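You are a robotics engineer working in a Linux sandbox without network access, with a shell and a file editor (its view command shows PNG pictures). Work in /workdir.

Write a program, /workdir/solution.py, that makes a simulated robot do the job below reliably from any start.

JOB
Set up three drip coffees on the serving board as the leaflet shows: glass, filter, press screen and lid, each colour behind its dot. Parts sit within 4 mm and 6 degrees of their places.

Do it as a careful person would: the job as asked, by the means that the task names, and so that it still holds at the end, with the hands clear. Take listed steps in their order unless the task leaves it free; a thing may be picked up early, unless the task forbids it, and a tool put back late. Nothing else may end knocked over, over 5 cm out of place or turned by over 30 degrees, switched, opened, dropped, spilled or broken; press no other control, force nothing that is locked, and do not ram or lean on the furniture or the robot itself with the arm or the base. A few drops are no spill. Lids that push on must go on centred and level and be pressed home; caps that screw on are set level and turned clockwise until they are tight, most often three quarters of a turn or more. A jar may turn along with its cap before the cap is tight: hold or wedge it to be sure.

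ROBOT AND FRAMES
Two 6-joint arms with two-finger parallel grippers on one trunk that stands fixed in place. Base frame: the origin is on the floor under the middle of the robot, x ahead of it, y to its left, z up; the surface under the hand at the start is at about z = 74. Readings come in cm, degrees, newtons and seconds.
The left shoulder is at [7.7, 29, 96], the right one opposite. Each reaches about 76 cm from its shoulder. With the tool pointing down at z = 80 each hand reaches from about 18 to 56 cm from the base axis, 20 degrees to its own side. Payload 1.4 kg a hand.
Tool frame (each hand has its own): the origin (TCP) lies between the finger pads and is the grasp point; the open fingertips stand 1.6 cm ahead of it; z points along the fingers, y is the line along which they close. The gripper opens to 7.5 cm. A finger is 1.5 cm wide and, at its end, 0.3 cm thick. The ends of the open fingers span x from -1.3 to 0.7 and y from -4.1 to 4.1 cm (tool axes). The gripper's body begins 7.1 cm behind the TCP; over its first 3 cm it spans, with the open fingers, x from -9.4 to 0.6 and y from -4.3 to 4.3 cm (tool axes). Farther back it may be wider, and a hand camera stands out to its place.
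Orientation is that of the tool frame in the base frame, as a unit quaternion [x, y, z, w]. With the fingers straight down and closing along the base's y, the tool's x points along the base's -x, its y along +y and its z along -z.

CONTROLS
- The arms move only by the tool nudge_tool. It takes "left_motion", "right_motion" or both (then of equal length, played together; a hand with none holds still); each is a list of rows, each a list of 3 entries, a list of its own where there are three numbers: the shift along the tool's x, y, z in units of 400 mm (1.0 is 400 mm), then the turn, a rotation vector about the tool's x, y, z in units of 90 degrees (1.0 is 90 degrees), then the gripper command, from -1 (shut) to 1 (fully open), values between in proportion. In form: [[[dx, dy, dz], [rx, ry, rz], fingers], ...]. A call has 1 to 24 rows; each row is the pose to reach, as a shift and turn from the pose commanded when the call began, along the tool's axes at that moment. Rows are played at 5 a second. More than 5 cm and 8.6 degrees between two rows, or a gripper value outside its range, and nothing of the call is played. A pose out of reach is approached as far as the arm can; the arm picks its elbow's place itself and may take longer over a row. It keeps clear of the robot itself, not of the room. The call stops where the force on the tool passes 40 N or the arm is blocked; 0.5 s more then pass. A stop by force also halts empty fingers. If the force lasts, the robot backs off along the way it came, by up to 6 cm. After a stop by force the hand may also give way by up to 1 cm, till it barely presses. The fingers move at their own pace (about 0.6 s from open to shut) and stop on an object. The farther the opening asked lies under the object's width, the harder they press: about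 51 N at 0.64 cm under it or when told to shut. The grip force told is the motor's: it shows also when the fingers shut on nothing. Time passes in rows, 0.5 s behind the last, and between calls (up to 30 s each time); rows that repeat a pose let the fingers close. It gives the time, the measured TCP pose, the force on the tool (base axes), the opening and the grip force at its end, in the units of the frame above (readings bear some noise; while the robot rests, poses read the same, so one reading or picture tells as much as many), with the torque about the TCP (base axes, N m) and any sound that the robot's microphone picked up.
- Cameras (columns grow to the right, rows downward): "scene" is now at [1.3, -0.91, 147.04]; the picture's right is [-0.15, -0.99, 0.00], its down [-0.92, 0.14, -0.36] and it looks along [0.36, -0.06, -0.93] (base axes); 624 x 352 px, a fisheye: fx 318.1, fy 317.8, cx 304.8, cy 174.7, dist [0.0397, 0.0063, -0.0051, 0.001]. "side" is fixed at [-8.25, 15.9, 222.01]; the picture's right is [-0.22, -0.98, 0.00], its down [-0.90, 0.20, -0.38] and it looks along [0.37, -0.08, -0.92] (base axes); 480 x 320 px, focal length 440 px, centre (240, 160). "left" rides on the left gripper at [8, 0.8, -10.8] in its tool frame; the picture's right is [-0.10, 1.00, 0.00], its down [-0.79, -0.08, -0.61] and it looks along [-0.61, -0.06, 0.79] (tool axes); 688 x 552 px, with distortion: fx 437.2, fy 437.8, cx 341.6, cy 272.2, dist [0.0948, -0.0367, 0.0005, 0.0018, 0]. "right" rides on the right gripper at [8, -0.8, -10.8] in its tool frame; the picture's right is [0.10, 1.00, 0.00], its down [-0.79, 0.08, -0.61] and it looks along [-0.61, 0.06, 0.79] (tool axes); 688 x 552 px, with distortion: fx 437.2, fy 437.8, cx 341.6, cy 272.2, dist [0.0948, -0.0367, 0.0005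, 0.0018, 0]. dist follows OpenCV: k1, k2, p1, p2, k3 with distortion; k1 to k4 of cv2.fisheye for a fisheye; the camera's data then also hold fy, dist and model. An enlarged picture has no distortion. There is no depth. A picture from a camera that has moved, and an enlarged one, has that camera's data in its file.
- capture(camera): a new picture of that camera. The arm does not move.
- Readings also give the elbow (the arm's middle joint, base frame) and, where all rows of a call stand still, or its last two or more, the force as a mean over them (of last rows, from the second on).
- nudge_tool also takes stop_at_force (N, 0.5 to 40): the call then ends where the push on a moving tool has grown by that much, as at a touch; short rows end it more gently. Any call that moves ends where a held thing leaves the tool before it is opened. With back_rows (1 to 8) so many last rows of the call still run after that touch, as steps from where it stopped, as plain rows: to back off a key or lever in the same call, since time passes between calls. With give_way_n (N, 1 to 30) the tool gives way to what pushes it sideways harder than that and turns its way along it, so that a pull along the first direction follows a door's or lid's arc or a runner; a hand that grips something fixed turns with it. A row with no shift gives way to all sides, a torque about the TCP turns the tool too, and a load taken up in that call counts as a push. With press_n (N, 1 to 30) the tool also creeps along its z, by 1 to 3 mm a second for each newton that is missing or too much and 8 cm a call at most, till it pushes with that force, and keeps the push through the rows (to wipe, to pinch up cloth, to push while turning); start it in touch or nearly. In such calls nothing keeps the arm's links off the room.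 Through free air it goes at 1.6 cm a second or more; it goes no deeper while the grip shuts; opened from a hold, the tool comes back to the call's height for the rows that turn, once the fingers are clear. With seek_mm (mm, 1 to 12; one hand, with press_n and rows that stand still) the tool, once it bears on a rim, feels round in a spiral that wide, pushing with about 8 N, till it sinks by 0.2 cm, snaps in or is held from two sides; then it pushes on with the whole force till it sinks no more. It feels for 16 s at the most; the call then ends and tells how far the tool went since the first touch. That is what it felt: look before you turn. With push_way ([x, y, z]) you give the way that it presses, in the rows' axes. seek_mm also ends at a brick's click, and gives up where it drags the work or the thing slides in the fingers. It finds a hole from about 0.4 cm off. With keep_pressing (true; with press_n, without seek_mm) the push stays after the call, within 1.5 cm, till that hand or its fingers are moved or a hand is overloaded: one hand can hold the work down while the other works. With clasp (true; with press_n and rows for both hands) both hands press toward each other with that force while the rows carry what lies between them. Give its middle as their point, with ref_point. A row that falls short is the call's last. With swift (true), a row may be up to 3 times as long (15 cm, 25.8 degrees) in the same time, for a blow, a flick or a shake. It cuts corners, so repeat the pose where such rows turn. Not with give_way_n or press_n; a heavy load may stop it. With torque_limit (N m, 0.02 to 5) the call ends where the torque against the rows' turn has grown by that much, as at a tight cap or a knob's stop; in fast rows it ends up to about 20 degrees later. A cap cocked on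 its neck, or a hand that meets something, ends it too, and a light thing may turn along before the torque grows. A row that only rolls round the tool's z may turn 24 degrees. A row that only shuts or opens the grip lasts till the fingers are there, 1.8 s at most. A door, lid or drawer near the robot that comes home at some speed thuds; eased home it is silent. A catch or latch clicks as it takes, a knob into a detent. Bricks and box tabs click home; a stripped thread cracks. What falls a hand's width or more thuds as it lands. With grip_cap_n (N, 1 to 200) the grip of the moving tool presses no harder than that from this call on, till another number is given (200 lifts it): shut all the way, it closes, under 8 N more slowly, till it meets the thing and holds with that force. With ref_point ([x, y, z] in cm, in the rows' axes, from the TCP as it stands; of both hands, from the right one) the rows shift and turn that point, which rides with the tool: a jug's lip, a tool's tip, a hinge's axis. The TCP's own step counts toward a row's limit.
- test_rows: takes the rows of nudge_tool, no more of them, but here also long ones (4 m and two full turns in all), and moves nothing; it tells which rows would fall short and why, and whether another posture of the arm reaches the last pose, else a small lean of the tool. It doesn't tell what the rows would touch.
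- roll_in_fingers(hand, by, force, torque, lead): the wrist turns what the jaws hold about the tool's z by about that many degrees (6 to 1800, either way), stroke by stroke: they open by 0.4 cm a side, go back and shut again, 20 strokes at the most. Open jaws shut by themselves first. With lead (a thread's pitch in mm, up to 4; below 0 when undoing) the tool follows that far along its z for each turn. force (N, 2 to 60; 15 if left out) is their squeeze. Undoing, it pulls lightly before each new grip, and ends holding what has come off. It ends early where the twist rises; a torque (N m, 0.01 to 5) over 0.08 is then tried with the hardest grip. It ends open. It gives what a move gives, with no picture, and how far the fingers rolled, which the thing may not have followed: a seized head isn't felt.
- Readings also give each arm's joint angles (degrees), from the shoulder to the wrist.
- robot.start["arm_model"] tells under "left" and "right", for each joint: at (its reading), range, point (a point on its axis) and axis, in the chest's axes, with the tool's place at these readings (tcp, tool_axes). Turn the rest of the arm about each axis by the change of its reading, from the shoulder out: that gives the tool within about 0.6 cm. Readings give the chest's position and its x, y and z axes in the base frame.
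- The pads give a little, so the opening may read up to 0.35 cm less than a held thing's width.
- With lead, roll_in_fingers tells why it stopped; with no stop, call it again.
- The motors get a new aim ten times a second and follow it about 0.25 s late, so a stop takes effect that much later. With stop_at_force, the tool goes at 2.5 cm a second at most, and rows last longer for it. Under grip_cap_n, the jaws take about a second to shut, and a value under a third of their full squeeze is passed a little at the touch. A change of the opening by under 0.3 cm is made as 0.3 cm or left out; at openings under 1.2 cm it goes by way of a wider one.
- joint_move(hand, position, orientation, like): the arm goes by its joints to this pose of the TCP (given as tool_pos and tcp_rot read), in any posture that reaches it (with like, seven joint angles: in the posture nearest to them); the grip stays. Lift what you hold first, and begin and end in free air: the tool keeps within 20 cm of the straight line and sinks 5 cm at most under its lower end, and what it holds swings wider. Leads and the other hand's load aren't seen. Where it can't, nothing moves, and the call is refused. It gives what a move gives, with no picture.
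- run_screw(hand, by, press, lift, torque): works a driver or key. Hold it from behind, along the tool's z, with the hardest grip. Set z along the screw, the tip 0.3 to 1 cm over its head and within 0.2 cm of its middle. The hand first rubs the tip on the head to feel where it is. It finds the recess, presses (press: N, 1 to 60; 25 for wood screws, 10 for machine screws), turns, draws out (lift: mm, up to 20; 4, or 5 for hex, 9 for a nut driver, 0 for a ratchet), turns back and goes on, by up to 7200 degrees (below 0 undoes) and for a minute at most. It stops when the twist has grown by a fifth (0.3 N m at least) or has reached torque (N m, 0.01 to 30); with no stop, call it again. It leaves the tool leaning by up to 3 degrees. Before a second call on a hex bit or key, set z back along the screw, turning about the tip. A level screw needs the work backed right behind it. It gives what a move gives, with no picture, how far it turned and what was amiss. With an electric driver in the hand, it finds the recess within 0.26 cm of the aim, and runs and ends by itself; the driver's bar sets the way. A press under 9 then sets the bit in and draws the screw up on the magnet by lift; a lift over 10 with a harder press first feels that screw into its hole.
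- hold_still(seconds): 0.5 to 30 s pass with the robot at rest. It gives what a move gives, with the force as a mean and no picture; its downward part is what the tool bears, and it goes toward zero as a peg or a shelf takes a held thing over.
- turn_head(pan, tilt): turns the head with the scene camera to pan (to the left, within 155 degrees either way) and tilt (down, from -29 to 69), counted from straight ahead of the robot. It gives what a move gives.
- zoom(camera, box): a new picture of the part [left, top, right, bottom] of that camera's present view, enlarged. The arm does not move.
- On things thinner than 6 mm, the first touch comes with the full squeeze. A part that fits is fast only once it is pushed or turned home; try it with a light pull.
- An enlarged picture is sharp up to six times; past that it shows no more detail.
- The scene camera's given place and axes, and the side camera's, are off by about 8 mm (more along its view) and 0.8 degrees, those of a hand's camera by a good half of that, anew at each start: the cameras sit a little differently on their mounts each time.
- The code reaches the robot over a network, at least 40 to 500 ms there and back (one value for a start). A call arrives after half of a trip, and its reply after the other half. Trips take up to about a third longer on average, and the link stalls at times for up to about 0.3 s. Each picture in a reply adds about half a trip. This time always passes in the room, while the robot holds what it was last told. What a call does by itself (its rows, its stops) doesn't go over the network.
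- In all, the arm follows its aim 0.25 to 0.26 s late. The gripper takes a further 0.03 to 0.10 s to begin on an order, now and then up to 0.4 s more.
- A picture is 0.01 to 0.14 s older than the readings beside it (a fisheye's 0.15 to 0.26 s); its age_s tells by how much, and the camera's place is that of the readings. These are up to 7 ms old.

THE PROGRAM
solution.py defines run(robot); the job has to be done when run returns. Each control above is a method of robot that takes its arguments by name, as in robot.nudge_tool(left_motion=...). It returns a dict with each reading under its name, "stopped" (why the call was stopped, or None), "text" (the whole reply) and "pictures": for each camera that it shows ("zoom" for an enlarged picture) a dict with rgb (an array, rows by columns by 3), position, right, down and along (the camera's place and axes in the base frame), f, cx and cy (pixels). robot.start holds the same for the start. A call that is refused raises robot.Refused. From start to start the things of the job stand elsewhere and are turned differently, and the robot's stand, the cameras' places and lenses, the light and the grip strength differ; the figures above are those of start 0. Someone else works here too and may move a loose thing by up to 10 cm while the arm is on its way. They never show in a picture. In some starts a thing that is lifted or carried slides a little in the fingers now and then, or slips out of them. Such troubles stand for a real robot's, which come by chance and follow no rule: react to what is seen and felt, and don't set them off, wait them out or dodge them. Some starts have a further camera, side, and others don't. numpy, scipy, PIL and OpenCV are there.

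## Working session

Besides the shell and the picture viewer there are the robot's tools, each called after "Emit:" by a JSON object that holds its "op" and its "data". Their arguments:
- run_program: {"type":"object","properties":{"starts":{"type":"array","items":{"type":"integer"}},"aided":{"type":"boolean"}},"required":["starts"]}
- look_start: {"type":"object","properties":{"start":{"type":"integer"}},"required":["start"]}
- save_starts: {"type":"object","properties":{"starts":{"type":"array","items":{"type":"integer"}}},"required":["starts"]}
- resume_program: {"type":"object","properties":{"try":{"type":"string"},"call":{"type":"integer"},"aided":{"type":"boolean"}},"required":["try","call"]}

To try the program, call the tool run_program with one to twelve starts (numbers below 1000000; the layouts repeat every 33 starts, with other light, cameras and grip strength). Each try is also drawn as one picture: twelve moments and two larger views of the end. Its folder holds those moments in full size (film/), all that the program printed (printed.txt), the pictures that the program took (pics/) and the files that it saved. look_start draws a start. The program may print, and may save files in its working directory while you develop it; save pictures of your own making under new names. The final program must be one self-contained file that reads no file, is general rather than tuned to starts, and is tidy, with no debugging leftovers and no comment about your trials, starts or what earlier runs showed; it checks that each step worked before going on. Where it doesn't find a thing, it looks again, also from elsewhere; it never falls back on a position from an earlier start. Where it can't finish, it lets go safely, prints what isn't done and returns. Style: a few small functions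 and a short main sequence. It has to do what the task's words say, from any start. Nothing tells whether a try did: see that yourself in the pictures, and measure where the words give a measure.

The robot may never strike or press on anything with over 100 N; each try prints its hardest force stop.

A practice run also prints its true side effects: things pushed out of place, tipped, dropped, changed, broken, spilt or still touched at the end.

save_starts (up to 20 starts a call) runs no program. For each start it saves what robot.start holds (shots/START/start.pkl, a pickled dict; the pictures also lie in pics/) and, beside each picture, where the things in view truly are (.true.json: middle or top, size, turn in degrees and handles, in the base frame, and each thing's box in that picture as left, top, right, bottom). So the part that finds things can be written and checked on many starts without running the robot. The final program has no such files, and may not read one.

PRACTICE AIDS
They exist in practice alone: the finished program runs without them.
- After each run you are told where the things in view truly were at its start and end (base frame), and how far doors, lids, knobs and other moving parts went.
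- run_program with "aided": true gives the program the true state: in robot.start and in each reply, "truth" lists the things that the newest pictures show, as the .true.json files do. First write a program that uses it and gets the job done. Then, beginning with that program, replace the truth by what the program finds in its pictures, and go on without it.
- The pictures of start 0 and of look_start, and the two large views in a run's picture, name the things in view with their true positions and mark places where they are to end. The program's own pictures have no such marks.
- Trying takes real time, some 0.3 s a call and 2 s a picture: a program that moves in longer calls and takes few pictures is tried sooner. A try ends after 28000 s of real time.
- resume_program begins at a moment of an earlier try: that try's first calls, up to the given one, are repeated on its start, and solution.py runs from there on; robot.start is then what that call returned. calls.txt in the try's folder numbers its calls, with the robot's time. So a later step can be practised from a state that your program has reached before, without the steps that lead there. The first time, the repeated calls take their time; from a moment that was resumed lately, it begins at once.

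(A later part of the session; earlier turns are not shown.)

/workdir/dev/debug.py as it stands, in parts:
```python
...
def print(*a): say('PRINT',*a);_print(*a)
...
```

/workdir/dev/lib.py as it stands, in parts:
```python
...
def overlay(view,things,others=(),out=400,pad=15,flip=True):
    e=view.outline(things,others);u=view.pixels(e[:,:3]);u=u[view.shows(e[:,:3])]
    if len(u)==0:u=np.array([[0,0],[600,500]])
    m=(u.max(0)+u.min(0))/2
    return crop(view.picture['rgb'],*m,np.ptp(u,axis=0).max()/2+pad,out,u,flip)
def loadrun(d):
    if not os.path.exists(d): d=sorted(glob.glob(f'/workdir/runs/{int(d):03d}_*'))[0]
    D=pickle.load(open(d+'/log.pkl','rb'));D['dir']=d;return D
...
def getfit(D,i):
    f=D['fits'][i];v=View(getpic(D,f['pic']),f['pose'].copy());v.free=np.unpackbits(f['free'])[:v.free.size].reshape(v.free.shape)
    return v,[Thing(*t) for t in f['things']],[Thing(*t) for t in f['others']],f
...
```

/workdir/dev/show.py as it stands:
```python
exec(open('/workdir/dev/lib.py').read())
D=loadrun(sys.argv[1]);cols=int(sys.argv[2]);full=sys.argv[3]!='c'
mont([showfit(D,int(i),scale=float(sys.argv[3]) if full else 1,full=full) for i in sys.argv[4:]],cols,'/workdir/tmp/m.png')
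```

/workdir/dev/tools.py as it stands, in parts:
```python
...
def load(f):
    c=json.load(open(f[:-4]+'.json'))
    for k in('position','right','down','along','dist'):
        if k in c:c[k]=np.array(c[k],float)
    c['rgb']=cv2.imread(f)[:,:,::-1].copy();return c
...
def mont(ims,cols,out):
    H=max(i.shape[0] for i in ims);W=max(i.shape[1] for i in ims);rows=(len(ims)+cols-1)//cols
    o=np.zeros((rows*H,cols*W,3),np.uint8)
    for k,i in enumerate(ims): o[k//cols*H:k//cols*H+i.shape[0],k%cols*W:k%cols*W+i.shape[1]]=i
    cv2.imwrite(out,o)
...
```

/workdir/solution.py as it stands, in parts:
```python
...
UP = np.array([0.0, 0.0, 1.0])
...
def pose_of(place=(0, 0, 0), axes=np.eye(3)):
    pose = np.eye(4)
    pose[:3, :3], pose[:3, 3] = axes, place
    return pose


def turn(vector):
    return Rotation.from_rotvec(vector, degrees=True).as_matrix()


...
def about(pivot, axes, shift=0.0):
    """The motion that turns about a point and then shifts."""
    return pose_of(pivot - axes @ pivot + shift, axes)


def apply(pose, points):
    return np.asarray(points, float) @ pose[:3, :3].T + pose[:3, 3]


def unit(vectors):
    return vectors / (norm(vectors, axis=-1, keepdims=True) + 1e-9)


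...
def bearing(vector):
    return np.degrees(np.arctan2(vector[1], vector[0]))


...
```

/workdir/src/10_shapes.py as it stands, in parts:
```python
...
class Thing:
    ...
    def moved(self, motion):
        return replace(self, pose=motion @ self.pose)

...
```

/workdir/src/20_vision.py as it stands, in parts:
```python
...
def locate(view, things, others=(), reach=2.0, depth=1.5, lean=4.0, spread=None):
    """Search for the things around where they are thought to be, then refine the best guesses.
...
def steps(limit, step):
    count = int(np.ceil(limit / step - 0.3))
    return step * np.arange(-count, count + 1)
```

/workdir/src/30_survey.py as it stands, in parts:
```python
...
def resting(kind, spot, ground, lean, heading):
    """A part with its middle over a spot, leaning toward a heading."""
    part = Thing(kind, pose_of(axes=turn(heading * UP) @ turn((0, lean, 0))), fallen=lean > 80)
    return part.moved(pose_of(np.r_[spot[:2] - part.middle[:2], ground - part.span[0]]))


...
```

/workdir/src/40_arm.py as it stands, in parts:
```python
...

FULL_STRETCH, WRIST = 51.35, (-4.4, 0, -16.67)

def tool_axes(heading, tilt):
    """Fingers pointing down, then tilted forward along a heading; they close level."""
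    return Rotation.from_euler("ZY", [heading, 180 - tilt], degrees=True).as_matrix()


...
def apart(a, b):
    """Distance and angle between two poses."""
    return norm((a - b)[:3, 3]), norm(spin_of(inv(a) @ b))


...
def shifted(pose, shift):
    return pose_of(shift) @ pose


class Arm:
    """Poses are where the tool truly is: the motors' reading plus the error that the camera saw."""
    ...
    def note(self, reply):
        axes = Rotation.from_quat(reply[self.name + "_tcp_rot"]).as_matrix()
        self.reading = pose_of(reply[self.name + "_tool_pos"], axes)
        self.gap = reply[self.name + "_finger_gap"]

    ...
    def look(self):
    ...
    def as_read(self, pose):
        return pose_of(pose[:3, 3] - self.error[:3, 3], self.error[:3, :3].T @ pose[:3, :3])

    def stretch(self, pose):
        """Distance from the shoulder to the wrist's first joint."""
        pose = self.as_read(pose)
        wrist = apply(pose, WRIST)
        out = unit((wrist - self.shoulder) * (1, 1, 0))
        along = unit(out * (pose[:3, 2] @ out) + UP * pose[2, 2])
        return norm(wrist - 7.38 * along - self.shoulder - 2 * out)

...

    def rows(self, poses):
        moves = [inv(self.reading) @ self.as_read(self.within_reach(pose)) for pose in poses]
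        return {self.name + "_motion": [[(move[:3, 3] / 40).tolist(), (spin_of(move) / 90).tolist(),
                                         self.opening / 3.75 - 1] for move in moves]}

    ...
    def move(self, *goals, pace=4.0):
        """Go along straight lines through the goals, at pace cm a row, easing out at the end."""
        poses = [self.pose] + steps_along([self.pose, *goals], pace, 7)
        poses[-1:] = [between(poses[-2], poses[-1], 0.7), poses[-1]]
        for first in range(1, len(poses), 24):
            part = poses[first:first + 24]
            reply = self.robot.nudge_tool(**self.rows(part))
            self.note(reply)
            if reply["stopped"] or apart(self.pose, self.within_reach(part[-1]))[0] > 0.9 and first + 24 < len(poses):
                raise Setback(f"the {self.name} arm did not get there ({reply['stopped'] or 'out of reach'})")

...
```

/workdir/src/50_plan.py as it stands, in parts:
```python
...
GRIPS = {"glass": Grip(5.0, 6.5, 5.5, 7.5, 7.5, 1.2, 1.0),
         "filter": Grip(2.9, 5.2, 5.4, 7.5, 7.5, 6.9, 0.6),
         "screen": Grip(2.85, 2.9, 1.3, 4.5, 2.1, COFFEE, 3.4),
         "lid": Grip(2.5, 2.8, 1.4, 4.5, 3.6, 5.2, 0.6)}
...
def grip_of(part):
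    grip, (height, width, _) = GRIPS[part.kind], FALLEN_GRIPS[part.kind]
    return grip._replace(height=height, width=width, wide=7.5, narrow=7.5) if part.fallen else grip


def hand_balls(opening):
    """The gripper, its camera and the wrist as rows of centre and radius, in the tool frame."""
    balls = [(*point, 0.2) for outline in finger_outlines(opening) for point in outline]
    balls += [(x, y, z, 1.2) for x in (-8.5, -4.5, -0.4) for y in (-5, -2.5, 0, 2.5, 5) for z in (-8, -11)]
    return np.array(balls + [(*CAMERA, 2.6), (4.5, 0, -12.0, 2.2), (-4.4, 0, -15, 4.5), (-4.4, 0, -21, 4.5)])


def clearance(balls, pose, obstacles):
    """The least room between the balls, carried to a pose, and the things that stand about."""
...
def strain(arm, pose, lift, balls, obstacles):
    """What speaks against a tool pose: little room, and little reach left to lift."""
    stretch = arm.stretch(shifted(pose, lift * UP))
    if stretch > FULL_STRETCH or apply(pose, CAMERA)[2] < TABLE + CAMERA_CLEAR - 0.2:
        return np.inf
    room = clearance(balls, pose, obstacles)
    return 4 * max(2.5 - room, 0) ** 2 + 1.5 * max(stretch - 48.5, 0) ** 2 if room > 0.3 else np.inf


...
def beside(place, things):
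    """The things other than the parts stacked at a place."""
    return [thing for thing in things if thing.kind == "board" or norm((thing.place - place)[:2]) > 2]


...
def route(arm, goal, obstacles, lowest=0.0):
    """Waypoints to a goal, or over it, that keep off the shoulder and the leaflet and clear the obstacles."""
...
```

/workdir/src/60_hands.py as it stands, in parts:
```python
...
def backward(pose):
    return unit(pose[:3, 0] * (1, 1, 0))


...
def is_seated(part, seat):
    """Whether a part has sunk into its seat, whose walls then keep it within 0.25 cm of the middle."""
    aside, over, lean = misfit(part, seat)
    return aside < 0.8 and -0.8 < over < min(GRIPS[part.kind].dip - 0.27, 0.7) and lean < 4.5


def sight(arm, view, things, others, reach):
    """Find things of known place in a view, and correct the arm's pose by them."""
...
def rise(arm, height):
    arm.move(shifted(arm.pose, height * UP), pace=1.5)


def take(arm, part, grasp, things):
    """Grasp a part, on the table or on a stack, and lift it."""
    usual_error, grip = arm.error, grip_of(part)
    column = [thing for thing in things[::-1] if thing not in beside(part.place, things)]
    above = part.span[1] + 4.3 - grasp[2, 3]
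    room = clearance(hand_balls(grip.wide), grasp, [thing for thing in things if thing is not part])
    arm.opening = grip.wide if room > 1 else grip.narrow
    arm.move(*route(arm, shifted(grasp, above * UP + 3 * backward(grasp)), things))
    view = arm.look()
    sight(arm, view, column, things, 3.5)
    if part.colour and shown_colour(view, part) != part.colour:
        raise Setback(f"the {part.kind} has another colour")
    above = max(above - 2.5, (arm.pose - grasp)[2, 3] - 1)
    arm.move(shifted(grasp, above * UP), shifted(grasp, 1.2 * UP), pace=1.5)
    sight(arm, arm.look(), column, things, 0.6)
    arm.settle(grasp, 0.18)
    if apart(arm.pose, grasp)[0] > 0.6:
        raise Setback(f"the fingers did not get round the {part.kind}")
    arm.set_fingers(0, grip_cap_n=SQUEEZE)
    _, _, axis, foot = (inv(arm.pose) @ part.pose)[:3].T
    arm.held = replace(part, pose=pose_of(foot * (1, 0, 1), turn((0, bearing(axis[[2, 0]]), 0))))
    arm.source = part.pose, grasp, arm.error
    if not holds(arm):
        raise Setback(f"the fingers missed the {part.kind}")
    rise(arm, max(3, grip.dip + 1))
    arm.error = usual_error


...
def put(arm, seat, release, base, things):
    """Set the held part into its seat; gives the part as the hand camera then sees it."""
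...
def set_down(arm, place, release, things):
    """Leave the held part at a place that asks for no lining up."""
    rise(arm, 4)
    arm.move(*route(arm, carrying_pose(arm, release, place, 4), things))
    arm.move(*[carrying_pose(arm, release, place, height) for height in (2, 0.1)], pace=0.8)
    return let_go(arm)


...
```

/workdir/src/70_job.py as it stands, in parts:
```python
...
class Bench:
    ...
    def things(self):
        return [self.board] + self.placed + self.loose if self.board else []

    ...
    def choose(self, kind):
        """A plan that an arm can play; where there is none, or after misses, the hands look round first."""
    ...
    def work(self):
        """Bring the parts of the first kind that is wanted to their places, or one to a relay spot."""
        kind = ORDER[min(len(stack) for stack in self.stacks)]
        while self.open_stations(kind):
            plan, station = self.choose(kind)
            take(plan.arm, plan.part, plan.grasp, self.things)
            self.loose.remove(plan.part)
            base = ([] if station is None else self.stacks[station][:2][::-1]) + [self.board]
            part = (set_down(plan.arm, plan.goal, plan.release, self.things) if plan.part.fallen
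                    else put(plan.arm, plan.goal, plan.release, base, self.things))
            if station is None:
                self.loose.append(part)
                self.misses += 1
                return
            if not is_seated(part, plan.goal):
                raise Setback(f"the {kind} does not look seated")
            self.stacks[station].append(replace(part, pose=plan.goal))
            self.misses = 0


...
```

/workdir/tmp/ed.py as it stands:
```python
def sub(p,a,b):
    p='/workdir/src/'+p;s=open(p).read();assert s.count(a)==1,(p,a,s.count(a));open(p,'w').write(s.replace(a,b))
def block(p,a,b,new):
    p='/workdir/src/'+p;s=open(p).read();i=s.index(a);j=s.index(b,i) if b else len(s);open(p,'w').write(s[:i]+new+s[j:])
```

```bash
cd /workdir; for r in 033_start30 034_start31 035_start27; do echo == $r; grep -E "TAKE|PUT|SETDOWN|release|placed|PRINT|SURVEY|SHORT|REJ|sight" runs/$r/out.txt | cut -c1-220 | awk '/FALLEN|off-table \[\(/{p=1} p' | head -50; done
```

```text
== 033_start30
SURVEY [53.82 -3.17 74.01] [3, 3, 2] [array([-0.01,  0.04]), array([0.21, 0.18]), array([ 0.08, -0.03])] missing [] off-table [('screen', array([ 48.2 , -23.88,  76.26]), 123)]
TAKE right screen  [ 48.2  -23.88  76.26] FALLEN 123 to -5 tilt 17 head 118
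      fit102 sight screen share 0.33 m 0.32 [-0.13  0.18 -3.79] [ 0.  -0.3  0.1]
PRINT Looking again: the screen is not where it was.
 56 t566 r rows 19 [ 45.88 -23.1   93.86] F [8.7 0.4 0.9] gap 7.45 0.0  SHORT 
SURVEY [53.81 -3.17 74.02] [3, 3, 2] [array([-0.01,  0.04]), array([0.2 , 0.18]), array([ 0.08, -0.03])] missing [('lid', 'blue')] off-table [('screen', array([ 48.21, -23.91,  76.26]), 123)]
 60 t598 r rows 18 [ 46.35 -22.94  94.06] F [7.3 0.4 0.4] gap 7.45 0.0  SHORT 
      fit132 sight glass share 0.49 m 0.49 [-1.22  0.52  0.01] [1.6 0.4 1.2]
 62 t602 r rows 17 [ 47.32 -22.82  94.14] F [8.1 0.5 1.2] gap 7.45 0.1  SHORT 
      fit133 sight glass share 0.47 m 0.47 [ 0.04 -0.07 -0.05] [-0.3  0.1 -0. ]
      fit134 sight glass share 0.61 m 0.61 [ 0.04 -0.05  0.01] [-0.   0.   0.1]
PRINT Looking again: no screen is found within reach.
SURVEY [53.84 -3.28 74.  ] [3, 3, 2] [array([-0.02,  0.04]), array([0.18, 0.15]), array([ 0.09, -0.03])] missing [] off-table [('screen', array([ 48.09, -23.74,  76.26]), 123)]
      fit164 sight glass share 0.61 m 0.61 [-0.04  0.11 -0.  ] [-0.  -0.  -0.1]
TAKE right screen  [ 48.09 -23.74  76.26] FALLEN 123 to -72 tilt 40 head 108
      fit165 sight screen share 0.34 m 0.31 [ 0.07  0.34 -0.21] [-0.3 -4.9  7. ]
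PRINT Looking again: the screen is not where it was.
 83 t672 r rows 20 [ 47.42 -21.48  90.74] F [ 3.5  0.1 -1.4] gap 7.45 0.1  SHORT 
SURVEY [53.83 -3.28 74.  ] [3, 3, 2] [array([-0.01,  0.04]), array([0.17, 0.14]), array([ 0.09, -0.03])] missing [('lid', 'yellow'), ('lid', 'blue')] off-table [('screen', array([ 63.39, -36.21,  76.27]), 124)]
 87 t704 r rows 24 [ 47.57 -21.33  91.  ] F [-1.2  0.8 -1.7] gap 7.45 0.0  SHORT 
PRINT Looking again: the right arm did not get there (out of reach).
 88 t704 r rows 18 [ 47.48 -21.32  91.47] F [ 4.9 -0.7  0.1] gap 7.45 0.1  SHORT 
SURVEY [53.81 -3.25 74.02] [3, 3, 2] [array([-0.02,  0.07]), array([0.17, 0.16]), array([ 0.09, -0.02])] missing [('lid', 'blue')] off-table []
 94 t738 r rows 17 [ 47.46 -21.29  91.74] F [ 6.2 -0.5 -1.1] gap 7.45 0.1  SHORT 
      fit224 sight glass share 0.60 m 0.60 [ 0.04 -0.04 -0.01] [ 0. -0.  0.]
TAKE right screen  [ 48.88 -24.57  74.  ]  tilt 24 head 7
      fit225 sight screen share 0.25 m 0.24 [ 0.74  0.16 -0.09] [-4.3 -1.3 -0. ]
PRINT Looking again: the screen is not where it was.
PRINT Not done: red lid, yellow lid, screen, blue lid
== 034_start31
SURVEY [49.46 -9.51 74.01] [4, 3, 3] [array([-0.29,  0.13]), array([-0.16,  0.34]), array([-0.04,  0.28])] missing [] off-table [('lid', array([ 51.68, -40.12,  76.8 ]), 180)]
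== 035_start27
SURVEY [53.93 -3.   74.  ] [2, 2, 2] [array([-0.02,  0.01]), array([ 0.02, -0.04]), array([ 0.28, -0.07])] missing [] off-table [('screen', array([ 47.55, -12.17,  75.5 ]), 42)]
TAKE right screen  [ 44.07 -26.49  74.  ]  tilt 42 head 5
      fit30 sight screen share 0.56 m 0.56 [-0.22  0.21  0.18] [ 0.2 -0.4 -0. ]
      fit31 sight screen share 0.51 m 0.51 [-0.05 -0.1   0.01] [ 0.   0.1 -0. ]
PUT [54.91  7.51 84.5 ] head 37
      fit34 sight filter share 0.73 m 0.73 [-0.45  0.47  0.5 ] [ 1.2 -0.2 -2.2]
      fit37 sight filter share 0.75 m 0.75 [ 0.11 -0.02 -0.01] [ 0.  -0.1 -0. ]
      fit40 sight filter share 0.62 m 0.61 [ 0.28 -0.03  0.06] [-0.1  0.2 -0.2]
  at release [-0.   -0.    0.07] [-0.3  0.2  0. ] 
      fit41 sight filter share 0.64 m 0.64 [-0.11  0.28 -0.02] [ 0.1 -0.2 -0. ]
  placed [-0.01  0.09  0.04] [-0.   0.3  0. ]
TAKE right screen  [ 54.69 -21.88  74.  ]  tilt 36 head 57
      fit43 sight screen share 0.51 m 0.51 [ 0.68 -0.15 -0.86] [-1.1  1.7 -0. ]
      fit44 sight screen share 0.51 m 0.39 [-0.67 -0.73  0.31] [ 0.9 -2.4  0. ]
PUT [54.93 -2.99 84.5 ] head 29
      fit47 sight filter share 0.72 m 0.72 [-0.17 -0.24 -0.16] [-0.3  0.2  3.6]
      fit49 sight filter share 0.69 m 0.69 [ 0.16 -0.2   0.01] [ 0.1 -0.2  0.1]
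      fit52 sight filter share 0.58 m 0.56 [ 0.06  0.06 -0.01] [-0.1  0.6  0.1]
  at release [0.07 0.06 0.13] [ 0.2 -0.4 -0. ] 
      fit53 sight filter share 0.63 m 0.63 [-0.11 -0.06  0.1 ] [ 0.2 -0.8 -0.4]
  placed [ 0.08 -0.04  0.06] [ 0.3 -0.2 -0. ]
TAKE right screen  [ 47.55 -12.17  75.5 ]  tilt 61 head 9
      fit55 sight screen share 0.65 m 0.57 [0.12 0.21 0.05] [ -0.1 -13.3   0.1]
        err [ 0.39  0.07 -0.36] [-1.2  0.4 -1. ] REJECTED
PRINT Looking again: the screen is not where it was.
SURVEY [53.93 -2.99 73.99] [3, 3, 2] [array([0.29, 0.24]), array([ 0.13, -0.17]), array([0.23, 0.17])] missing [] off-table [('screen', array([ 47.54, -12.17,  75.51]), 42)]
TAKE right screen  [ 47.54 -12.17  75.51]  tilt 62 head 8
      fit85 sight screen share 0.66 m 0.59 [0.08 0.32 0.  ] [  0.8 -12.7   1.2]
        err [ 0.39  0.07 -0.36] [-1.2  0.4 -1. ] REJECTED
PRINT Looking again: the screen is not where it was.
SURVEY [53.96 -2.94 74.  ] [3, 3, 2] [array([0.32, 0.24]), array([ 0.14, -0.16]), array([0.23, 0.16])] missing [] off-table [('screen', array([ 47.6 , -12.11,  75.5 ]), 43)]
TAKE right screen  [ 47.6  -12.11  75.5 ]  tilt 63 head 15
      fit115 sight screen share 0.69 m 0.62 [0.14 0.19 0.05] [  0.1 -12.6   0.3]
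        err [ 0.39  0.07 -0.36] [-1.2  0.4 -1. ] REJECTED
PRINT Looking again: the screen is not where it was.
SURVEY [53.96 -2.94 74.  ] [3, 3, 2] [array([0.32, 0.23]), array([ 0.12, -0.15]), array([0.23, 0.16])] missing [] off-table [('screen', array([ 47.45, -12.06,  75.81]), 52)]
      fit145 sight glass share 0.58 m 0.58 [ 0.18 -0.26 -0.43] [-0.6 -0.4  0. ]
TAKE right screen  [ 47.76 -12.06  75.85]  tilt 67 head 28
      fit146 sight screen share 0.61 m 0.61 [-0.04  0.15  0.03] [-0.2  0.2 -0.3]
      fit147 sight screen share 0.24 m 0.21 [-0.04  0.57  0.35] [ 0.5 -0.7  0.7]
PRINT Looking again: the screen is not where it was.
SURVEY [53.89 -3.04 73.98] [2, 3, 2] [array([-0.02,  0.01]), array([ 0.08, -0.07]), array([0.23, 0.17])] missing [] off-table [('screen', array([55.22,  7.83, 84.47]), 3), ('screen', array([ 46.66, -11.83,  76.26]), 123)
      fit177 sight glass share 0.51 m 0.51 [-0.2  -0.16  0.04] [-0.1  0.9 -0.8]
TAKE right screen  [55.22  7.83 84.47]  tilt 39 head 38
      fit178 sight screen share 0.66 m 0.66 [0.1  0.45 0.14] [0.9 0.4 0. ]
      fit179 sight screen share 0.72 m 0.72 [ 0.04 -0.08  0.08] [ 0.1 -0.1  0. ]
PUT [ 55.06 -13.44  84.48] head 19
      fit181 sight filter share 0.66 m 0.66 [ 0.08 -0.02  0.02] [0.4 0.1 0.5]
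      fit183 sight filter share 0.72 m 0.72 [-0.02 -0.05 -0.01] [-0.  -0.1  0.2]
      fit186 sight filter share 0.61 m 0.61 [0.02 0.   0.  ] [-0.1  0.1 -0.3]
```

```bash
cd /workdir; python3 - <<'E'
import pickle
D=pickle.load(open('runs/033_start30/log.pkl','rb'))
for e in D['log']:
    if 50<=e['n']<=60 and e['name']=='nudge_tool':
        print(e['n'],e['right_tool_pos'],e['right_joint angles']); print('   ',[l for l in e['text'].split('\n') if 'reach' in l][:2])
E
grep -n -B3 -A12 "PRINT" runs/034_start31/out.txt | cut -c1-170; python3 dev/show.py runs/033_start30 2 1 102 165; python3 -c "
import pickle
s=pickle.load(open('/workdir/shots/0/start.pkl','rb'))
print([ (j['range']) for j in s['arm_model']['right']['joints']] if 'joints' in s['arm_model']['right'] else s['arm_model']['right'])"
```

```text
54 [45.45, -23.04, 84.18] [3.3, 48.8, 0.0, 69.4, 67.2, 76.8, 11.5]
    []
56 [45.88, -23.1, 93.86] [3.2, 46.5, 0.0, 51.1, 86.6, 76.9, 11.3]
    ['right hand out of reach, approached as far as the arm can: row 3 (row 3: joint 4 at its end (1 is at the shoulder); short by 0.8 cm and 0.0 degrees)']
60 [46.35, -22.94, 94.06] [4.5, 46.8, 0.0, 49.4, 86.5, 78.5, 7.4]
    ['right hand out of reach, approached as far as the arm can: row 3 (row 3: joint 4 at its end (1 is at the shoulder); short by 1.0 cm and 6.0 degrees)']
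48-      fit32 watch_hold lid share 0.68 m 0.68 [-0.06  0.02 -0.02] [-0.1 -0.4  0.1]
49-      fit33 sight board share 0.74 m 0.67 [-0.79  0.15 -1.55] [ 2.1 12.5  0. ]
50-        err [0. 0. 0.] [0. 0. 0.] REJECTED
51:PRINT Looking again: the board is not where it was.
52-      fit34 watch_hold lid share 0.67 m 0.67 [ 0.  0. -0.] [-0. -0.  0.]
53-SETDOWN [ 71.65 -53.97  74.  ] lean 0 tilt 57 head -20 y 70
54- 23 t632 r rows 4 [32.17 -1.98 85.04] F [ 1.3  0.2 -2.1] gap 1.36 21.4   
55- 24 t638 r rows 24 [ 62.8  -49.15  81.35] F [-7.2  2.9  1.4] gap 1.36 22.0   
56- 25 t640 r rows 4 [ 68.72 -51.67  81.22] F [-6.4  3.4 -0.3] gap 1.36 21.3   
57- 26 t642 r rows 7 [ 68.65 -51.45  77.3 ] F [-4.9  1.3  0.6] gap 1.36 20.5   
58- 27 t644 r rows 5 [ 68.76 -51.54  77.42] F [-0.5  0.6  1.1] gap 3.56 0.0   
59- 28 t646 r rows 4 [ 68.75 -51.57  81.49] F [ 0.   0.6 -1.9] gap 3.56 0.0   
60- 29 t652 r rows 24 [ 26.45 -47.99  97.3 ] F [-3.1  3.1 -2.7] gap 3.56 0.0   
61- 30 t653 r rows 3 [ 22.05 -48.1   98.05] F [-2.1  3.4 -2.4] gap 3.56 0.2   
62-      fit35 find_board board share 0.59 m 0.59 [0.   0.01 0.01] [-0.  0. -0.]
63-      fit36 find_board board share 0.21 m 0.21 [-0.23 -0.02  0.01] [-0.  -0.   1.5]
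{'at': [-30.12, 5.08, 0.0, 104.05, 70.96, 90.49, -30.05], 'range': [[-148.0, 173.0], [-88.0, 118.0], [0.0, 0.0], [2.0, 175.0], [-88.0, 88.0], [2.0, 178.0], [-118.0, 118.0]], 'point': [[6.0, -30.0, -4.09], [7.73, -31.0, 0.0], [7.73, -31.0, 0.0], [9.75, -32.17, 26.3], [31.48, -44.78, 23.94], [34.88, -46.76, 16.53], [31.44, -44.8, 13.01]], 'axis': [[0.0, 0.0, 1.0], [0.5019, 0.8649, 0.0], [0.0, 0.0, 0.0], [0.5019, 0.8649, 0.0], [0.5019, 0.8649, 0.0], [-0.8649, 0.5019, 0.0015], [-0.0056, -0.0066, -1.0]], 'slides': [False, False, False, False, False, False, False], 'tcp': [26.97, -44.88, -0.07], 'tool_axes': [[-1.0, 0.0013, 0.0056], [0.0013, 1.0, -0.0067], [-0.0056, -0.0066, -1.0]]}
```

View /workdir/tmp/m.png

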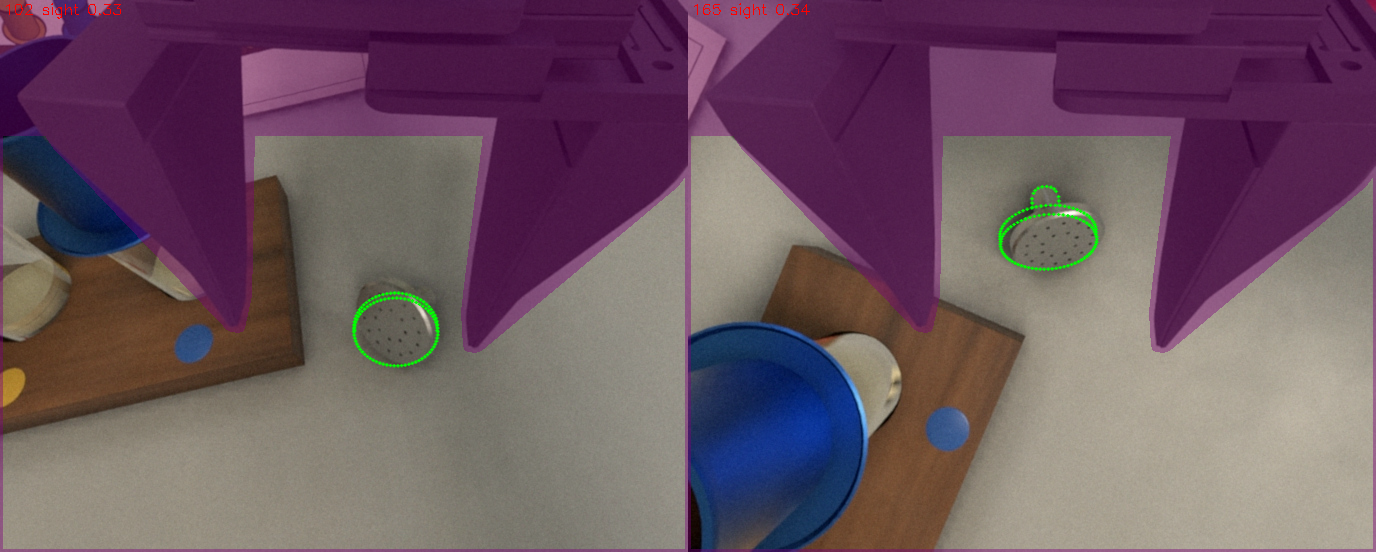

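```bash
cd /workdir; sed -n 36,50p runs/034_start31/out.txt | cut -c1-170; python3 dev/show.py runs/034_start31 1 1 33; grep -l "SHORT" runs/01[5-8]_*/out.txt runs/024*/out.txt; grep -h -B4 -A3 "PUT \[34" runs/01[5-8]_*/out.txt runs/024*/out.txt | grep -E "PUT|TAKE|sight" | cut -c1-150 | head -30;  grep -l "PUT \[34" runs/*/out.txt
```

```text
 12 t611 r rows 22 [ 68.03 -52.49  81.27] F [-6.2  2.1  1. ] gap 4.38 0.1   
      fit30 sight lid share 0.74 m 0.73 [-2.09  2.15  0.17] [ 0.3 -0.3  0. ]
        err [ 2.13 -2.12 -0.16] [-0.3  0.3 -0. ] 
 14 t614 r rows 5 [ 68.7  -51.49  78.37] F [-9.5  3.   3.2] gap 4.38 0.1   
      fit31 sight lid share 0.72 m 0.72 [-0.04  0.04 -0.  ] [-0.  0.  0.]
        err [ 2.16 -2.16 -0.15] [-0.2  0.3 -0. ] 
 16 t616 r rows 3 [ 68.75 -51.48  77.43] F [-2.3  0.5  1.7] gap 4.38 0.0   
 17 t620 r rows 5 [ 68.75 -51.51  77.24] F [-2.8  1.2  0.5] gap 1.37 21.3   
 18 t621 r rows 3 [ 68.6  -51.53  80.17] F [ 5.5 -2.2 -1.8] gap 1.37 21.4   
PUT [34.  0. 74.] head 47
 19 t627 r rows 24 [35.82 -8.4  84.05] F [-0.3  1.1  3.2] gap 1.36 20.6   
 20 t629 r rows 4 [32.23 -1.91 81.21] F [-0.5 -0.6  2.9] gap 1.36 21.3   
      fit32 watch_hold lid share 0.68 m 0.68 [-0.06  0.02 -0.02] [-0.1 -0.4  0.1]
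      fit33 sight board share 0.74 m 0.67 [-0.79  0.15 -1.55] [ 2.1 12.5  0. ]
        err [0. 0. 0.] [0. 0. 0.] REJECTED
runs/015_start13/out.txt
runs/015_start17/out.txt
runs/018_start28/out.txt
runs/018_start35/out.txt
PUT [34.  0. 74.] head -47
      fit153 sight board share 0.58 m 0.58 [-0.31  0.3   0.17] [0.1 0.1 0.4]
PUT [34.  0. 74.] head -47
PUT [34.  0. 74.] head 47
      fit462 sight board share 0.62 m 0.62 [-0.49  0.08 -0.3 ] [ 0.3  1.3 -0.2]
PUT [34.  0. 74.] head -47
      fit197 sight board share 0.59 m 0.59 [-0.2  -0.41 -0.09] [-0.2 -0.  -0.2]
PUT [34.  0. 74.] head 47
      fit116 sight board share 0.56 m 0.55 [-0.37  0.04 -0.02] [-0.2  0.6 -0.4]
PUT [34.  0. 74.] head -47
      fit117 sight board share 0.58 m 0.58 [-0.23  0.52  0.29] [ 1.  -0.7  0.5]
PUT [34.  0. 74.] head -47
      fit118 sight board share 0.56 m 0.56 [-0.56 -0.25 -0.2 ] [ 0.1  0.5 -0.5]
PUT [34.  0. 74.] head -47
      fit115 sight board share 0.59 m 0.59 [-0.32  0.29  0.15] [0.1 0.1 0.3]
PUT [34.  7. 74.] head -39
PUT [34.  0. 74.] head -47
      fit118 sight board share 0.57 m 0.56 [-0.29  0.86  0.33] [ 1.3 -0.5  1.5]
PUT [34.  0. 74.] head -47
      fit118 sight board share 0.64 m 0.64 [-0.26 -0.22  0.21] [-0.5 -1.4 -0.6]
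PUT [34.  0. 74.] head -47
      fit121 sight board share 0.71 m 0.70 [-2.12  0.08  0.81] [-0.3  1.4 -0. ]
PUT [34.  0. 74.] head -47
      fit144 sight board share 0.53 m 0.53 [-0.77 -0.23  0.07] [-0.7  0.6 -0.3]
runs/011_start10/out.txt
runs/011_start5/out.txt
runs/011_start7/out.txt
runs/012_start13/out.txt
runs/013_start5/out.txt
runs/013_start8/out.txt
runs/015_start13/out.txt
runs/015_start5/out.txt
runs/015_start9/out.txt
runs/016_start17/out.txt
runs/018_start25/out.txt
runs/019_start5/out.txt
runs/019_start9/out.txt
runs/024_start10/out.txt
runs/024_start13/out.txt
runs/024_start17/out.txt
runs/024_start25/out.txt
runs/024_start27/out.txt
runs/024_start30/out.txt
runs/024_start31/out.txt
runs/034_start31/out.txt
```

View /workdir/tmp/m.png

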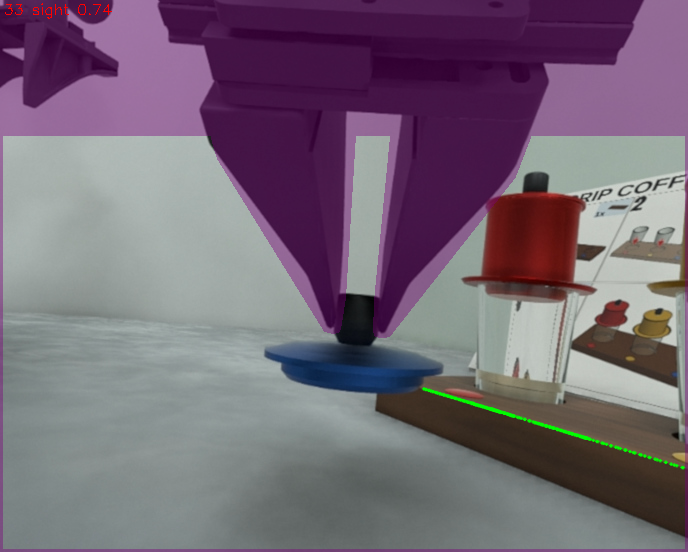

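```bash
cd /workdir; python3 - <<'E'
import pickle,re
for r in ['015_start13','015_start17','018_start28','018_start35']:
    D=pickle.load(open(f'runs/{r}/log.pkl','rb'))
    for e in D['log']:
        if e['name']=='nudge_tool' and 'out of reach' in e['text']:
            h='left' if 'left_motion' in e['args'] else 'right'
            print(r,e['n'],len(e['args'][h+'_motion']),e[h+'_tool_pos'],e[h+'_joint angles'],[l[50:230] for l in e['text'].split('\n') if 'reach' in l][:1])
# joint extremes over normal runs
import glob,numpy as np
J=[]
for f in sorted(glob.glob('runs/018*/log.pkl')):
    D=pickle.load(open(f,'rb'))
    J+=[e[h+'_joint angles'] for e in D['log'] if e['name']=='nudge_tool' for h in('left','right')]
J=np.array(J);print(J.min(0),J.max(0));print(np.percentile(J,[1,99],axis=0))
E
```

```text
015_start13 261 18 [45.83, 17.13, 96.5] [20.4, 43.6, 0.0, 47.4, 87.6, 87.7, -34.5] ['rm can: row 17 (row 17: joint 4 at its end (1 is at the shoulder); short by 1.7 cm and 4.0 degrees)']
015_start13 290 18 [46.08, 17.51, 96.48] [19.8, 44.1, 0.0, 46.6, 88.0, 87.4, -35.6] ['rm can: row 17 (row 17: joint 4 at its end (1 is at the shoulder); short by 1.8 cm and 4.0 degrees)']
015_start13 299 18 [46.44, 17.31, 96.28] [19.8, 45.2, 0.0, 45.1, 88.1, 87.2, -35.3] ['rm can: row 17 (row 17: joint 4 at its end (1 is at the shoulder); short by 1.8 cm and 4.0 degrees)']
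015_start17 306 11 [49.02, -13.12, 96.29] [22.7, 52.2, 0.0, 31.7, 88.2, 85.6, -31.9] ['arm can: row 9 (row 9: joint 4 at its end (1 is at the shoulder); short by 1.2 cm and 2.0 degrees)']
015_start17 316 18 [47.87, -18.33, 96.48] [18.4, 46.3, 0.0, 42.4, 87.7, 88.5, -36.3] ['arm can: row 17 (row 17: joint 4 at its end (1 is at the shoulder); short by 1.0 cm and 2.0 degrees)']
015_start17 319 18 [49.79, 30.17, 95.58] [4.2, 46.2, 0.0, 45.0, 87.7, 89.3, -55.4] ['rm can: row 17 (row 17: joint 4 at its end (1 is at the shoulder); short by 1.2 cm and 3.0 degrees)']
015_start17 353 11 [48.89, -15.96, 96.17] [20.1, 49.3, 0.0, 37.5, 87.4, 86.2, -36.8] ['arm can: row 10 (row 10: joint 4 at its end (1 is at the shoulder); short by 0.5 cm and 3.0 degrees)']
015_start17 356 18 [48.53, 30.56, 96.33] [3.1, 43.5, 0.0, 48.0, 88.0, 87.6, -53.5] ['rm can: row 16 (row 16: joint 4 at its end (1 is at the shoulder); short by 0.8 cm and 2.0 degrees)']
015_start17 364 18 [47.61, -18.38, 96.8] [18.7, 45.5, 0.0, 43.3, 87.7, 89.1, -36.1] ['arm can: row 17 (row 17: joint 4 at its end (1 is at the shoulder); short by 1.0 cm and 2.0 degrees)']
015_start17 367 18 [48.62, 30.44, 96.32] [3.4, 43.5, 0.0, 48.1, 87.7, 88.0, -53.4] ['rm can: row 16 (row 16: joint 4 at its end (1 is at the shoulder); short by 1.0 cm and 3.0 degrees)']
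015_start17 379 18 [47.12, -18.69, 96.89] [18.4, 44.1, 0.0, 45.6, 87.1, 89.1, -35.0] ['arm can: row 17 (row 17: joint 4 at its end (1 is at the shoulder); short by 1.4 cm and 3.0 degrees)']
015_start17 389 18 [47.64, -18.08, 96.61] [19.3, 45.9, 0.0, 43.1, 87.5, 89.8, -35.0] ['arm can: row 17 (row 17: joint 4 at its end (1 is at the shoulder); short by 1.0 cm and 2.0 degrees)']
015_start17 401 18 [47.65, -17.97, 96.73] [19.3, 46.0, 0.0, 42.5, 87.8, 89.5, -35.1] ['arm can: row 17 (row 17: joint 4 at its end (1 is at the shoulder); short by 1.0 cm and 2.0 degrees)']
015_start17 411 18 [47.67, -17.57, 96.31] [19.9, 46.3, 0.0, 43.0, 87.2, 89.8, -35.1] ['arm can: row 17 (row 17: joint 4 at its end (1 is at the shoulder); short by 0.7 cm and 2.0 degrees)']
015_start17 423 18 [47.62, -18.02, 96.55] [19.3, 45.9, 0.0, 43.2, 87.3, 89.6, -34.9] ['arm can: row 17 (row 17: joint 4 at its end (1 is at the shoulder); short by 1.0 cm and 2.0 degrees)']
018_start28 223 13 [31.26, -28.65, 83.96] [1.0, -20.0, 0.0, 163.6, -6.1, 86.6, -1.0] ["arm can: row 12 (row 12: the arm would meet the robot's body; short by 0.6 cm and 1.0 degrees)"]
018_start35 167 7 [31.47, -29.82, 80.25] [1.3, -3.0, 0.0, 156.3, -4.0, 91.6, 0.6] ["arm can: row 5 (row 5: the arm would meet the robot's body; short by 0.4 cm and 0.0 degrees)"]
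[-51.5 -20.1   0.   36.8 -38.5  54.1 -67.7] [ 63.7  72.3   0.  163.6  83.3 118.7  43.4]
[[-50.8   -10.7     0.     49.2   -15.225  84.6   -35.425]
 [ 58.425  63.      0.    150.025  70.8    93.5     6.475]]
```

```bash
cd /workdir; cp -r src tmp/src_035; cat dev/lib.py | head -60; python3 - <<'E'
exec(open('tmp/ed.py').read())
block('40_arm.py','    def stretch(self, pose):','    def rows(self','''    def posture(self, pose):
        """Distance from the shoulder to the wrist's first joint, and how far that joint is bent down."""
        pose = self.as_read(pose)
        wrist = apply(pose, WRIST)
        out = unit((wrist - self.shoulder) * (1, 1, 0))
        along = unit(out * (pose[:3, 2] @ out) + UP * pose[2, 2])
        span = wrist - 7.38 * along - self.shoulder - 2 * out
        forearm = bearing((span @ out, span[2])) - np.degrees(np.arccos(min(norm(span) / 51.6, 1)))
        return norm(span), forearm - bearing((along @ out, along[2]))

    def within_reach(self, pose):
        """The pose, drawn in as far as the arm's length asks and tilted out as far as the wrist's range asks."""
        for _ in range(4):
            too_far, too_bent = np.maximum(np.subtract(self.posture(pose), (FULL_STRETCH, FULL_BEND)), 0)
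            inward = unit((self.shoulder - pose[:3, 3]) * (1, 1, 0))
            pose = about(pose[:3, 3], turn(0.3 * too_bent * np.cross(UP, inward)), too_far * inward) @ pose
        return pose

''')
sub('40_arm.py','FULL_STRETCH, WRIST = 51.35, (-4.4, 0, -16.67)','FULL_STRETCH, FULL_BEND, WRIST = 51.35, 84, (-4.4, 0, -16.67)')
sub('40_arm.py','''            if reply["stopped"] or apart(self.pose, self.within_reach(part[-1]))[0] > 0.9 and first + 24 < len(poses):
''','''            short, _ = apart(self.pose, self.within_reach(part[-1]))
            if reply["stopped"] or short > (0.9 if first + 24 < len(poses) else 3.0):
''')
sub('50_plan.py','''    stretch = arm.stretch(shifted(pose, lift * UP))
    if stretch > FULL_STRETCH or apply''','''    stretch, bend = arm.posture(shifted(pose, lift * UP))
    if stretch > FULL_STRETCH or bend > FULL_BEND or apply''')
E
./build.sh final; python3 - <<'E'
import pickle,glob,sys,types
sys.path.insert(0,'/workdir')
from solution import *
s=pickle.load(open('/workdir/shots/0/start.pkl','rb'))
R=types.SimpleNamespace(start=s)
d=[]
for f in ['runs/033_start30/log.pkl','runs/018_start28/log.pkl','runs/015_start17/log.pkl']:
    D=pickle.load(open(f,'rb'))
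    for e in D['log']:
        if e['name']=='nudge_tool':
            for h in('left','right'):
                a=Arm(R,h);a.note(e);d.append((a.posture(a.pose)[1],e[h+'_joint angles'][4]))
d=np.array(d);x=d[:,0]-d[:,1];print(x.mean(),x.std(),x.min(),x.max());k=d[:,1]>80;print(x[k].mean(),x[k].std(),x[k].min(),x[k].max())
a=Arm(R,'right')
for p,ax in [((46,-23,97),tool_axes(118,17)),((55,-23,100),tool_axes(0,0)),((48,-23,104),tool_axes(180,20)),((60,-23,98),tool_axes(0,10))]:
    P=pose_of(p,ax);Q=a.within_reach(P);print(a.posture(P),a.posture(Q),apart(P,Q))
E
```

```text
import sys,glob;sys.path.insert(0,'/workdir/dev')
from tools import *
for _f in sorted(glob.glob('/workdir/src/[0-8]*.py')): exec(compile(open(_f).read(),_f,'exec'),globals())
def truth0(s):
    T={}
    for f in glob.glob(f'/workdir/shots/{s%33}/pics/*.true.json'):
        for t in json.load(open(f))['things']: T[(t['name'].split()[-1],tuple(t['centre']))]=t
    return T
def overlay(view,things,others=(),out=400,pad=15,flip=True):
    e=view.outline(things,others);u=view.pixels(e[:,:3]);u=u[view.shows(e[:,:3])]
    if len(u)==0:u=np.array([[0,0],[600,500]])
    m=(u.max(0)+u.min(0))/2
    return crop(view.picture['rgb'],*m,np.ptp(u,axis=0).max()/2+pad,out,u,flip)
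def loadrun(d):
    if not os.path.exists(d): d=sorted(glob.glob(f'/workdir/runs/{int(d):03d}_*'))[0]
    D=pickle.load(open(d+'/log.pkl','rb'));D['dir']=d;return D
def getpic(D,i):
    p=D['pics'][i];return dict(p,rgb=cv2.imdecode(p['rgb'],1))
def getfit(D,i):
    f=D['fits'][i];v=View(getpic(D,f['pic']),f['pose'].copy());v.free=np.unpackbits(f['free'])[:v.free.size].reshape(v.free.shape)
    return v,[Thing(*t) for t in f['things']],[Thing(*t) for t in f['others']],f
def showfit(D,i,m=None,scale=0.75,full=True):
    v,T,O,f=getfit(D,i);m=f['match'][0] if m is None else m
    T=[t.moved(m) for t in T];flip='dist' in v.picture
    if not full: im=overlay(v,T,O,flip=flip)
    else:
        e=v.outline(T,O);u=v.pixels(e[:,:3])[v.shows(e[:,:3])];im=v.picture['rgb'][:,:,::-1].copy()
        im[v.free==0]=im[v.free==0]*0.6+[50,0,50]
        for p in u: cv2.circle(im,(int(p[0]*16),int(p[1]*16)),18,(0,255,0),-1,cv2.LINE_AA,4)
        im=cv2.resize(im[::-1,::-1] if flip else im,None,fx=scale,fy=scale,interpolation=cv2.INTER_AREA)
    cv2.putText(im,f"{i} {f['who']} {f['match'][1]:.2f}",(3,14),0,0.5,(0,0,255),1);return im
15.055994568012329 0.4884807880563031 13.916986524235469 18.847695807597738
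14.327464766252431 0.15175933346775597 13.944819277951353 14.59257048182846
(np.float64(47.09615129242367), np.float64(104.44318971673093)) (np.float64(42.67613758657535), np.float64(85.72939375170364)) (np.float64(1.5888218580782548e-14), np.float64(12.008572513213746))
(np.float64(58.95706158239669), np.float64(118.40949517470918)) (np.float64(46.687939770995946), np.float64(85.35952583456795)) (np.float64(7.607061582243004), np.float64(16.729457050883177))
(np.float64(54.97660308734194), np.float64(145.50961754765075)) (np.float64(41.08963031030337), np.float64(88.2723796677472)) (np.float64(3.6266030872567607), np.float64(32.29848985495806))
(np.float64(58.88216083325692), np.float64(106.77015105748607)) (np.float64(48.76621793344441), np.float64(84.22283331686572)) (np.float64(7.532160833118592), np.float64(9.217630098490513))
```

```bash
cd /workdir; python3 - <<'E'
exec(open('tmp/ed.py').read())
sub('40_arm.py','51.35, 84, (-4.4','51.35, 98, (-4.4')
block('60_hands.py','def take(arm','    sight(arm, view, column, things, 3.5)','''def look_over(arm, part, grasp, things):
    """Bring the open fingers over a part, on the way to its grasp, and take a picture."""
    grip = grip_of(part)
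    room = clearance(hand_balls(grip.wide), grasp, [thing for thing in things if thing is not part])
    arm.opening = grip.wide if room > 1 else grip.narrow
    arm.move(*route(arm, shifted(grasp, (part.span[1] + 4.3 - grasp[2, 3]) * UP + 3 * backward(grasp)), things))
    return arm.look()


def examine(arm, part, grasp, things):
    """Measure from close by which way, and how far, a part leans that does not stand upright."""
    view, others = look_over(arm, part, grasp, things), [thing for thing in things if thing is not part]
    guesses = [part.moved(about(part.middle, turn(swing * UP))) for swing in steps(80 * part.fallen, 20)]
    match, guess = max(((locate(view, [guess], others, 2.5, 1.5, 8.0), guess) for guess in guesses),
                       key=lambda fit: fit[0].merit)
    if match.share > 0.35:
        seen = guess.moved(match.motion)
        lean = part.lean if part.fallen else seen.lean
        part.pose = resting(part.kind, part.middle, part.span[0], lean, bearing(seen.pose[:3, 2])).pose


def take(arm, part, grasp, things):
    """Grasp a part, on the table or on a stack, and lift it."""
    usual_error, view = arm.error, look_over(arm, part, grasp, things)
    column = [thing for thing in things[::-1] if thing not in beside(part.place, things)]
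''')
sub('60_hands.py','above = max(above - 2.5, (arm.pose - grasp)[2, 3] - 1)','above = max(part.span[1] + 1.8, arm.pose[2, 3] - 1) - grasp[2, 3]')
sub('60_hands.py','rise(arm, max(3, grip.dip + 1))','rise(arm, max(3, GRIPS[part.kind].dip + 1))')
block('70_job.py','''            plan, station = self.choose(kind)
''','''            if not is_seated(part, plan.goal):''','''            plan, station = self.choose(kind)
            if plan.part.lean > 15:
                examine(plan.arm, plan.part, plan.grasp, self.things)
                plan, station = self.choose(kind)
            take(plan.arm, plan.part, plan.grasp, self.things)
            self.loose.remove(plan.part)
            if station is None:
                self.loose.append(set_down(plan.arm, plan.goal, plan.release, self.things))
                self.misses += 1
                return
            part = put(plan.arm, plan.goal, plan.release, self.stacks[station][:2][::-1] + [self.board], self.things)
''')
E
cat > tmp/c1.py <<'E'
exec(open('/workdir/dev/lib.py').read())
import time
ims=[]
for run,i in [('033_start30',102),('033_start30',165),('035_start27',55),('035_start27',146),('027_start9',123),('027_start9',93)]:
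    D=loadrun('runs/'+run);v,T,O,f=getfit(D,i);part=T[0];t=time.time()
    guesses=[part.moved(about(part.middle, turn(s*UP))) for s in steps(80*part.fallen,20)]
    fits=[(locate(v,[g],O,2.5,1.5,8.0),g) for g in guesses]
    print(run,i,round(bearing(part.pose[:3,2])),round(part.lean),[(round(m.merit,2),round(bearing(g.moved(m.motion).pose[:3,2])),round(g.moved(m.motion).lean)) for m,g in fits],round(time.time()-t))
    m,g=max(fits,key=lambda x:x[0].merit);ims.append(overlay(v,[g.moved(m.motion)],O))
mont(ims,3,'/workdir/tmp/m.png')
E
python3 tmp/c1.py
```

```text
033_start30 102 -5 123 [(np.float64(0.27), -79, 121), (np.float64(0.34), -58, 122), (np.float64(0.42), -48, 121), (np.float64(0.37), -41, 124), (np.float64(0.27), -9, 119), (np.float64(0.27), 9, 122), (np.float64(0.22), 34, 123), (np.float64(0.22), 65, 130), (np.float64(0.37), 95, 134)] 3
033_start30 165 -72 123 [(np.float64(0.3), -157, 125), (np.float64(0.27), -143, 123), (np.float64(0.27), -112, 128), (np.float64(0.26), -95, 132), (np.float64(0.32), -65, 127), (np.float64(0.58), -50, 119), (np.float64(0.38), -43, 123), (np.float64(0.27), -18, 126), (np.float64(0.26), 11, 123)] 3
035_start27 55 179 42 [(np.float64(0.61), 179, 55)] 0
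035_start27 146 -180 56 [(np.float64(0.61), 180, 56)] 1
027_start9 123 -117 86 [(np.float64(0.25), 155, 85), (np.float64(0.18), 175, 85), (np.float64(0.21), -149, 77), (np.float64(0.29), -125, 87), (np.float64(0.54), -116, 86), (np.float64(0.27), -110, 87), (np.float64(0.2), -87, 85), (np.float64(0.2), -48, 87), (np.float64(0.28), -29, 91)] 4
027_start9 93 -117 86 [(np.float64(0.15), 170, 87), (np.float64(0.15), -173, 83), (np.float64(0.19), -154, 82), (np.float64(0.23), -130, 81), (np.float64(0.44), -114, 74), (np.float64(0.28), -97, 76), (np.float64(0.19), -79, 83), (np.float64(0.16), -58, 81), (np.float64(0.17), -40, 86)] 4
```

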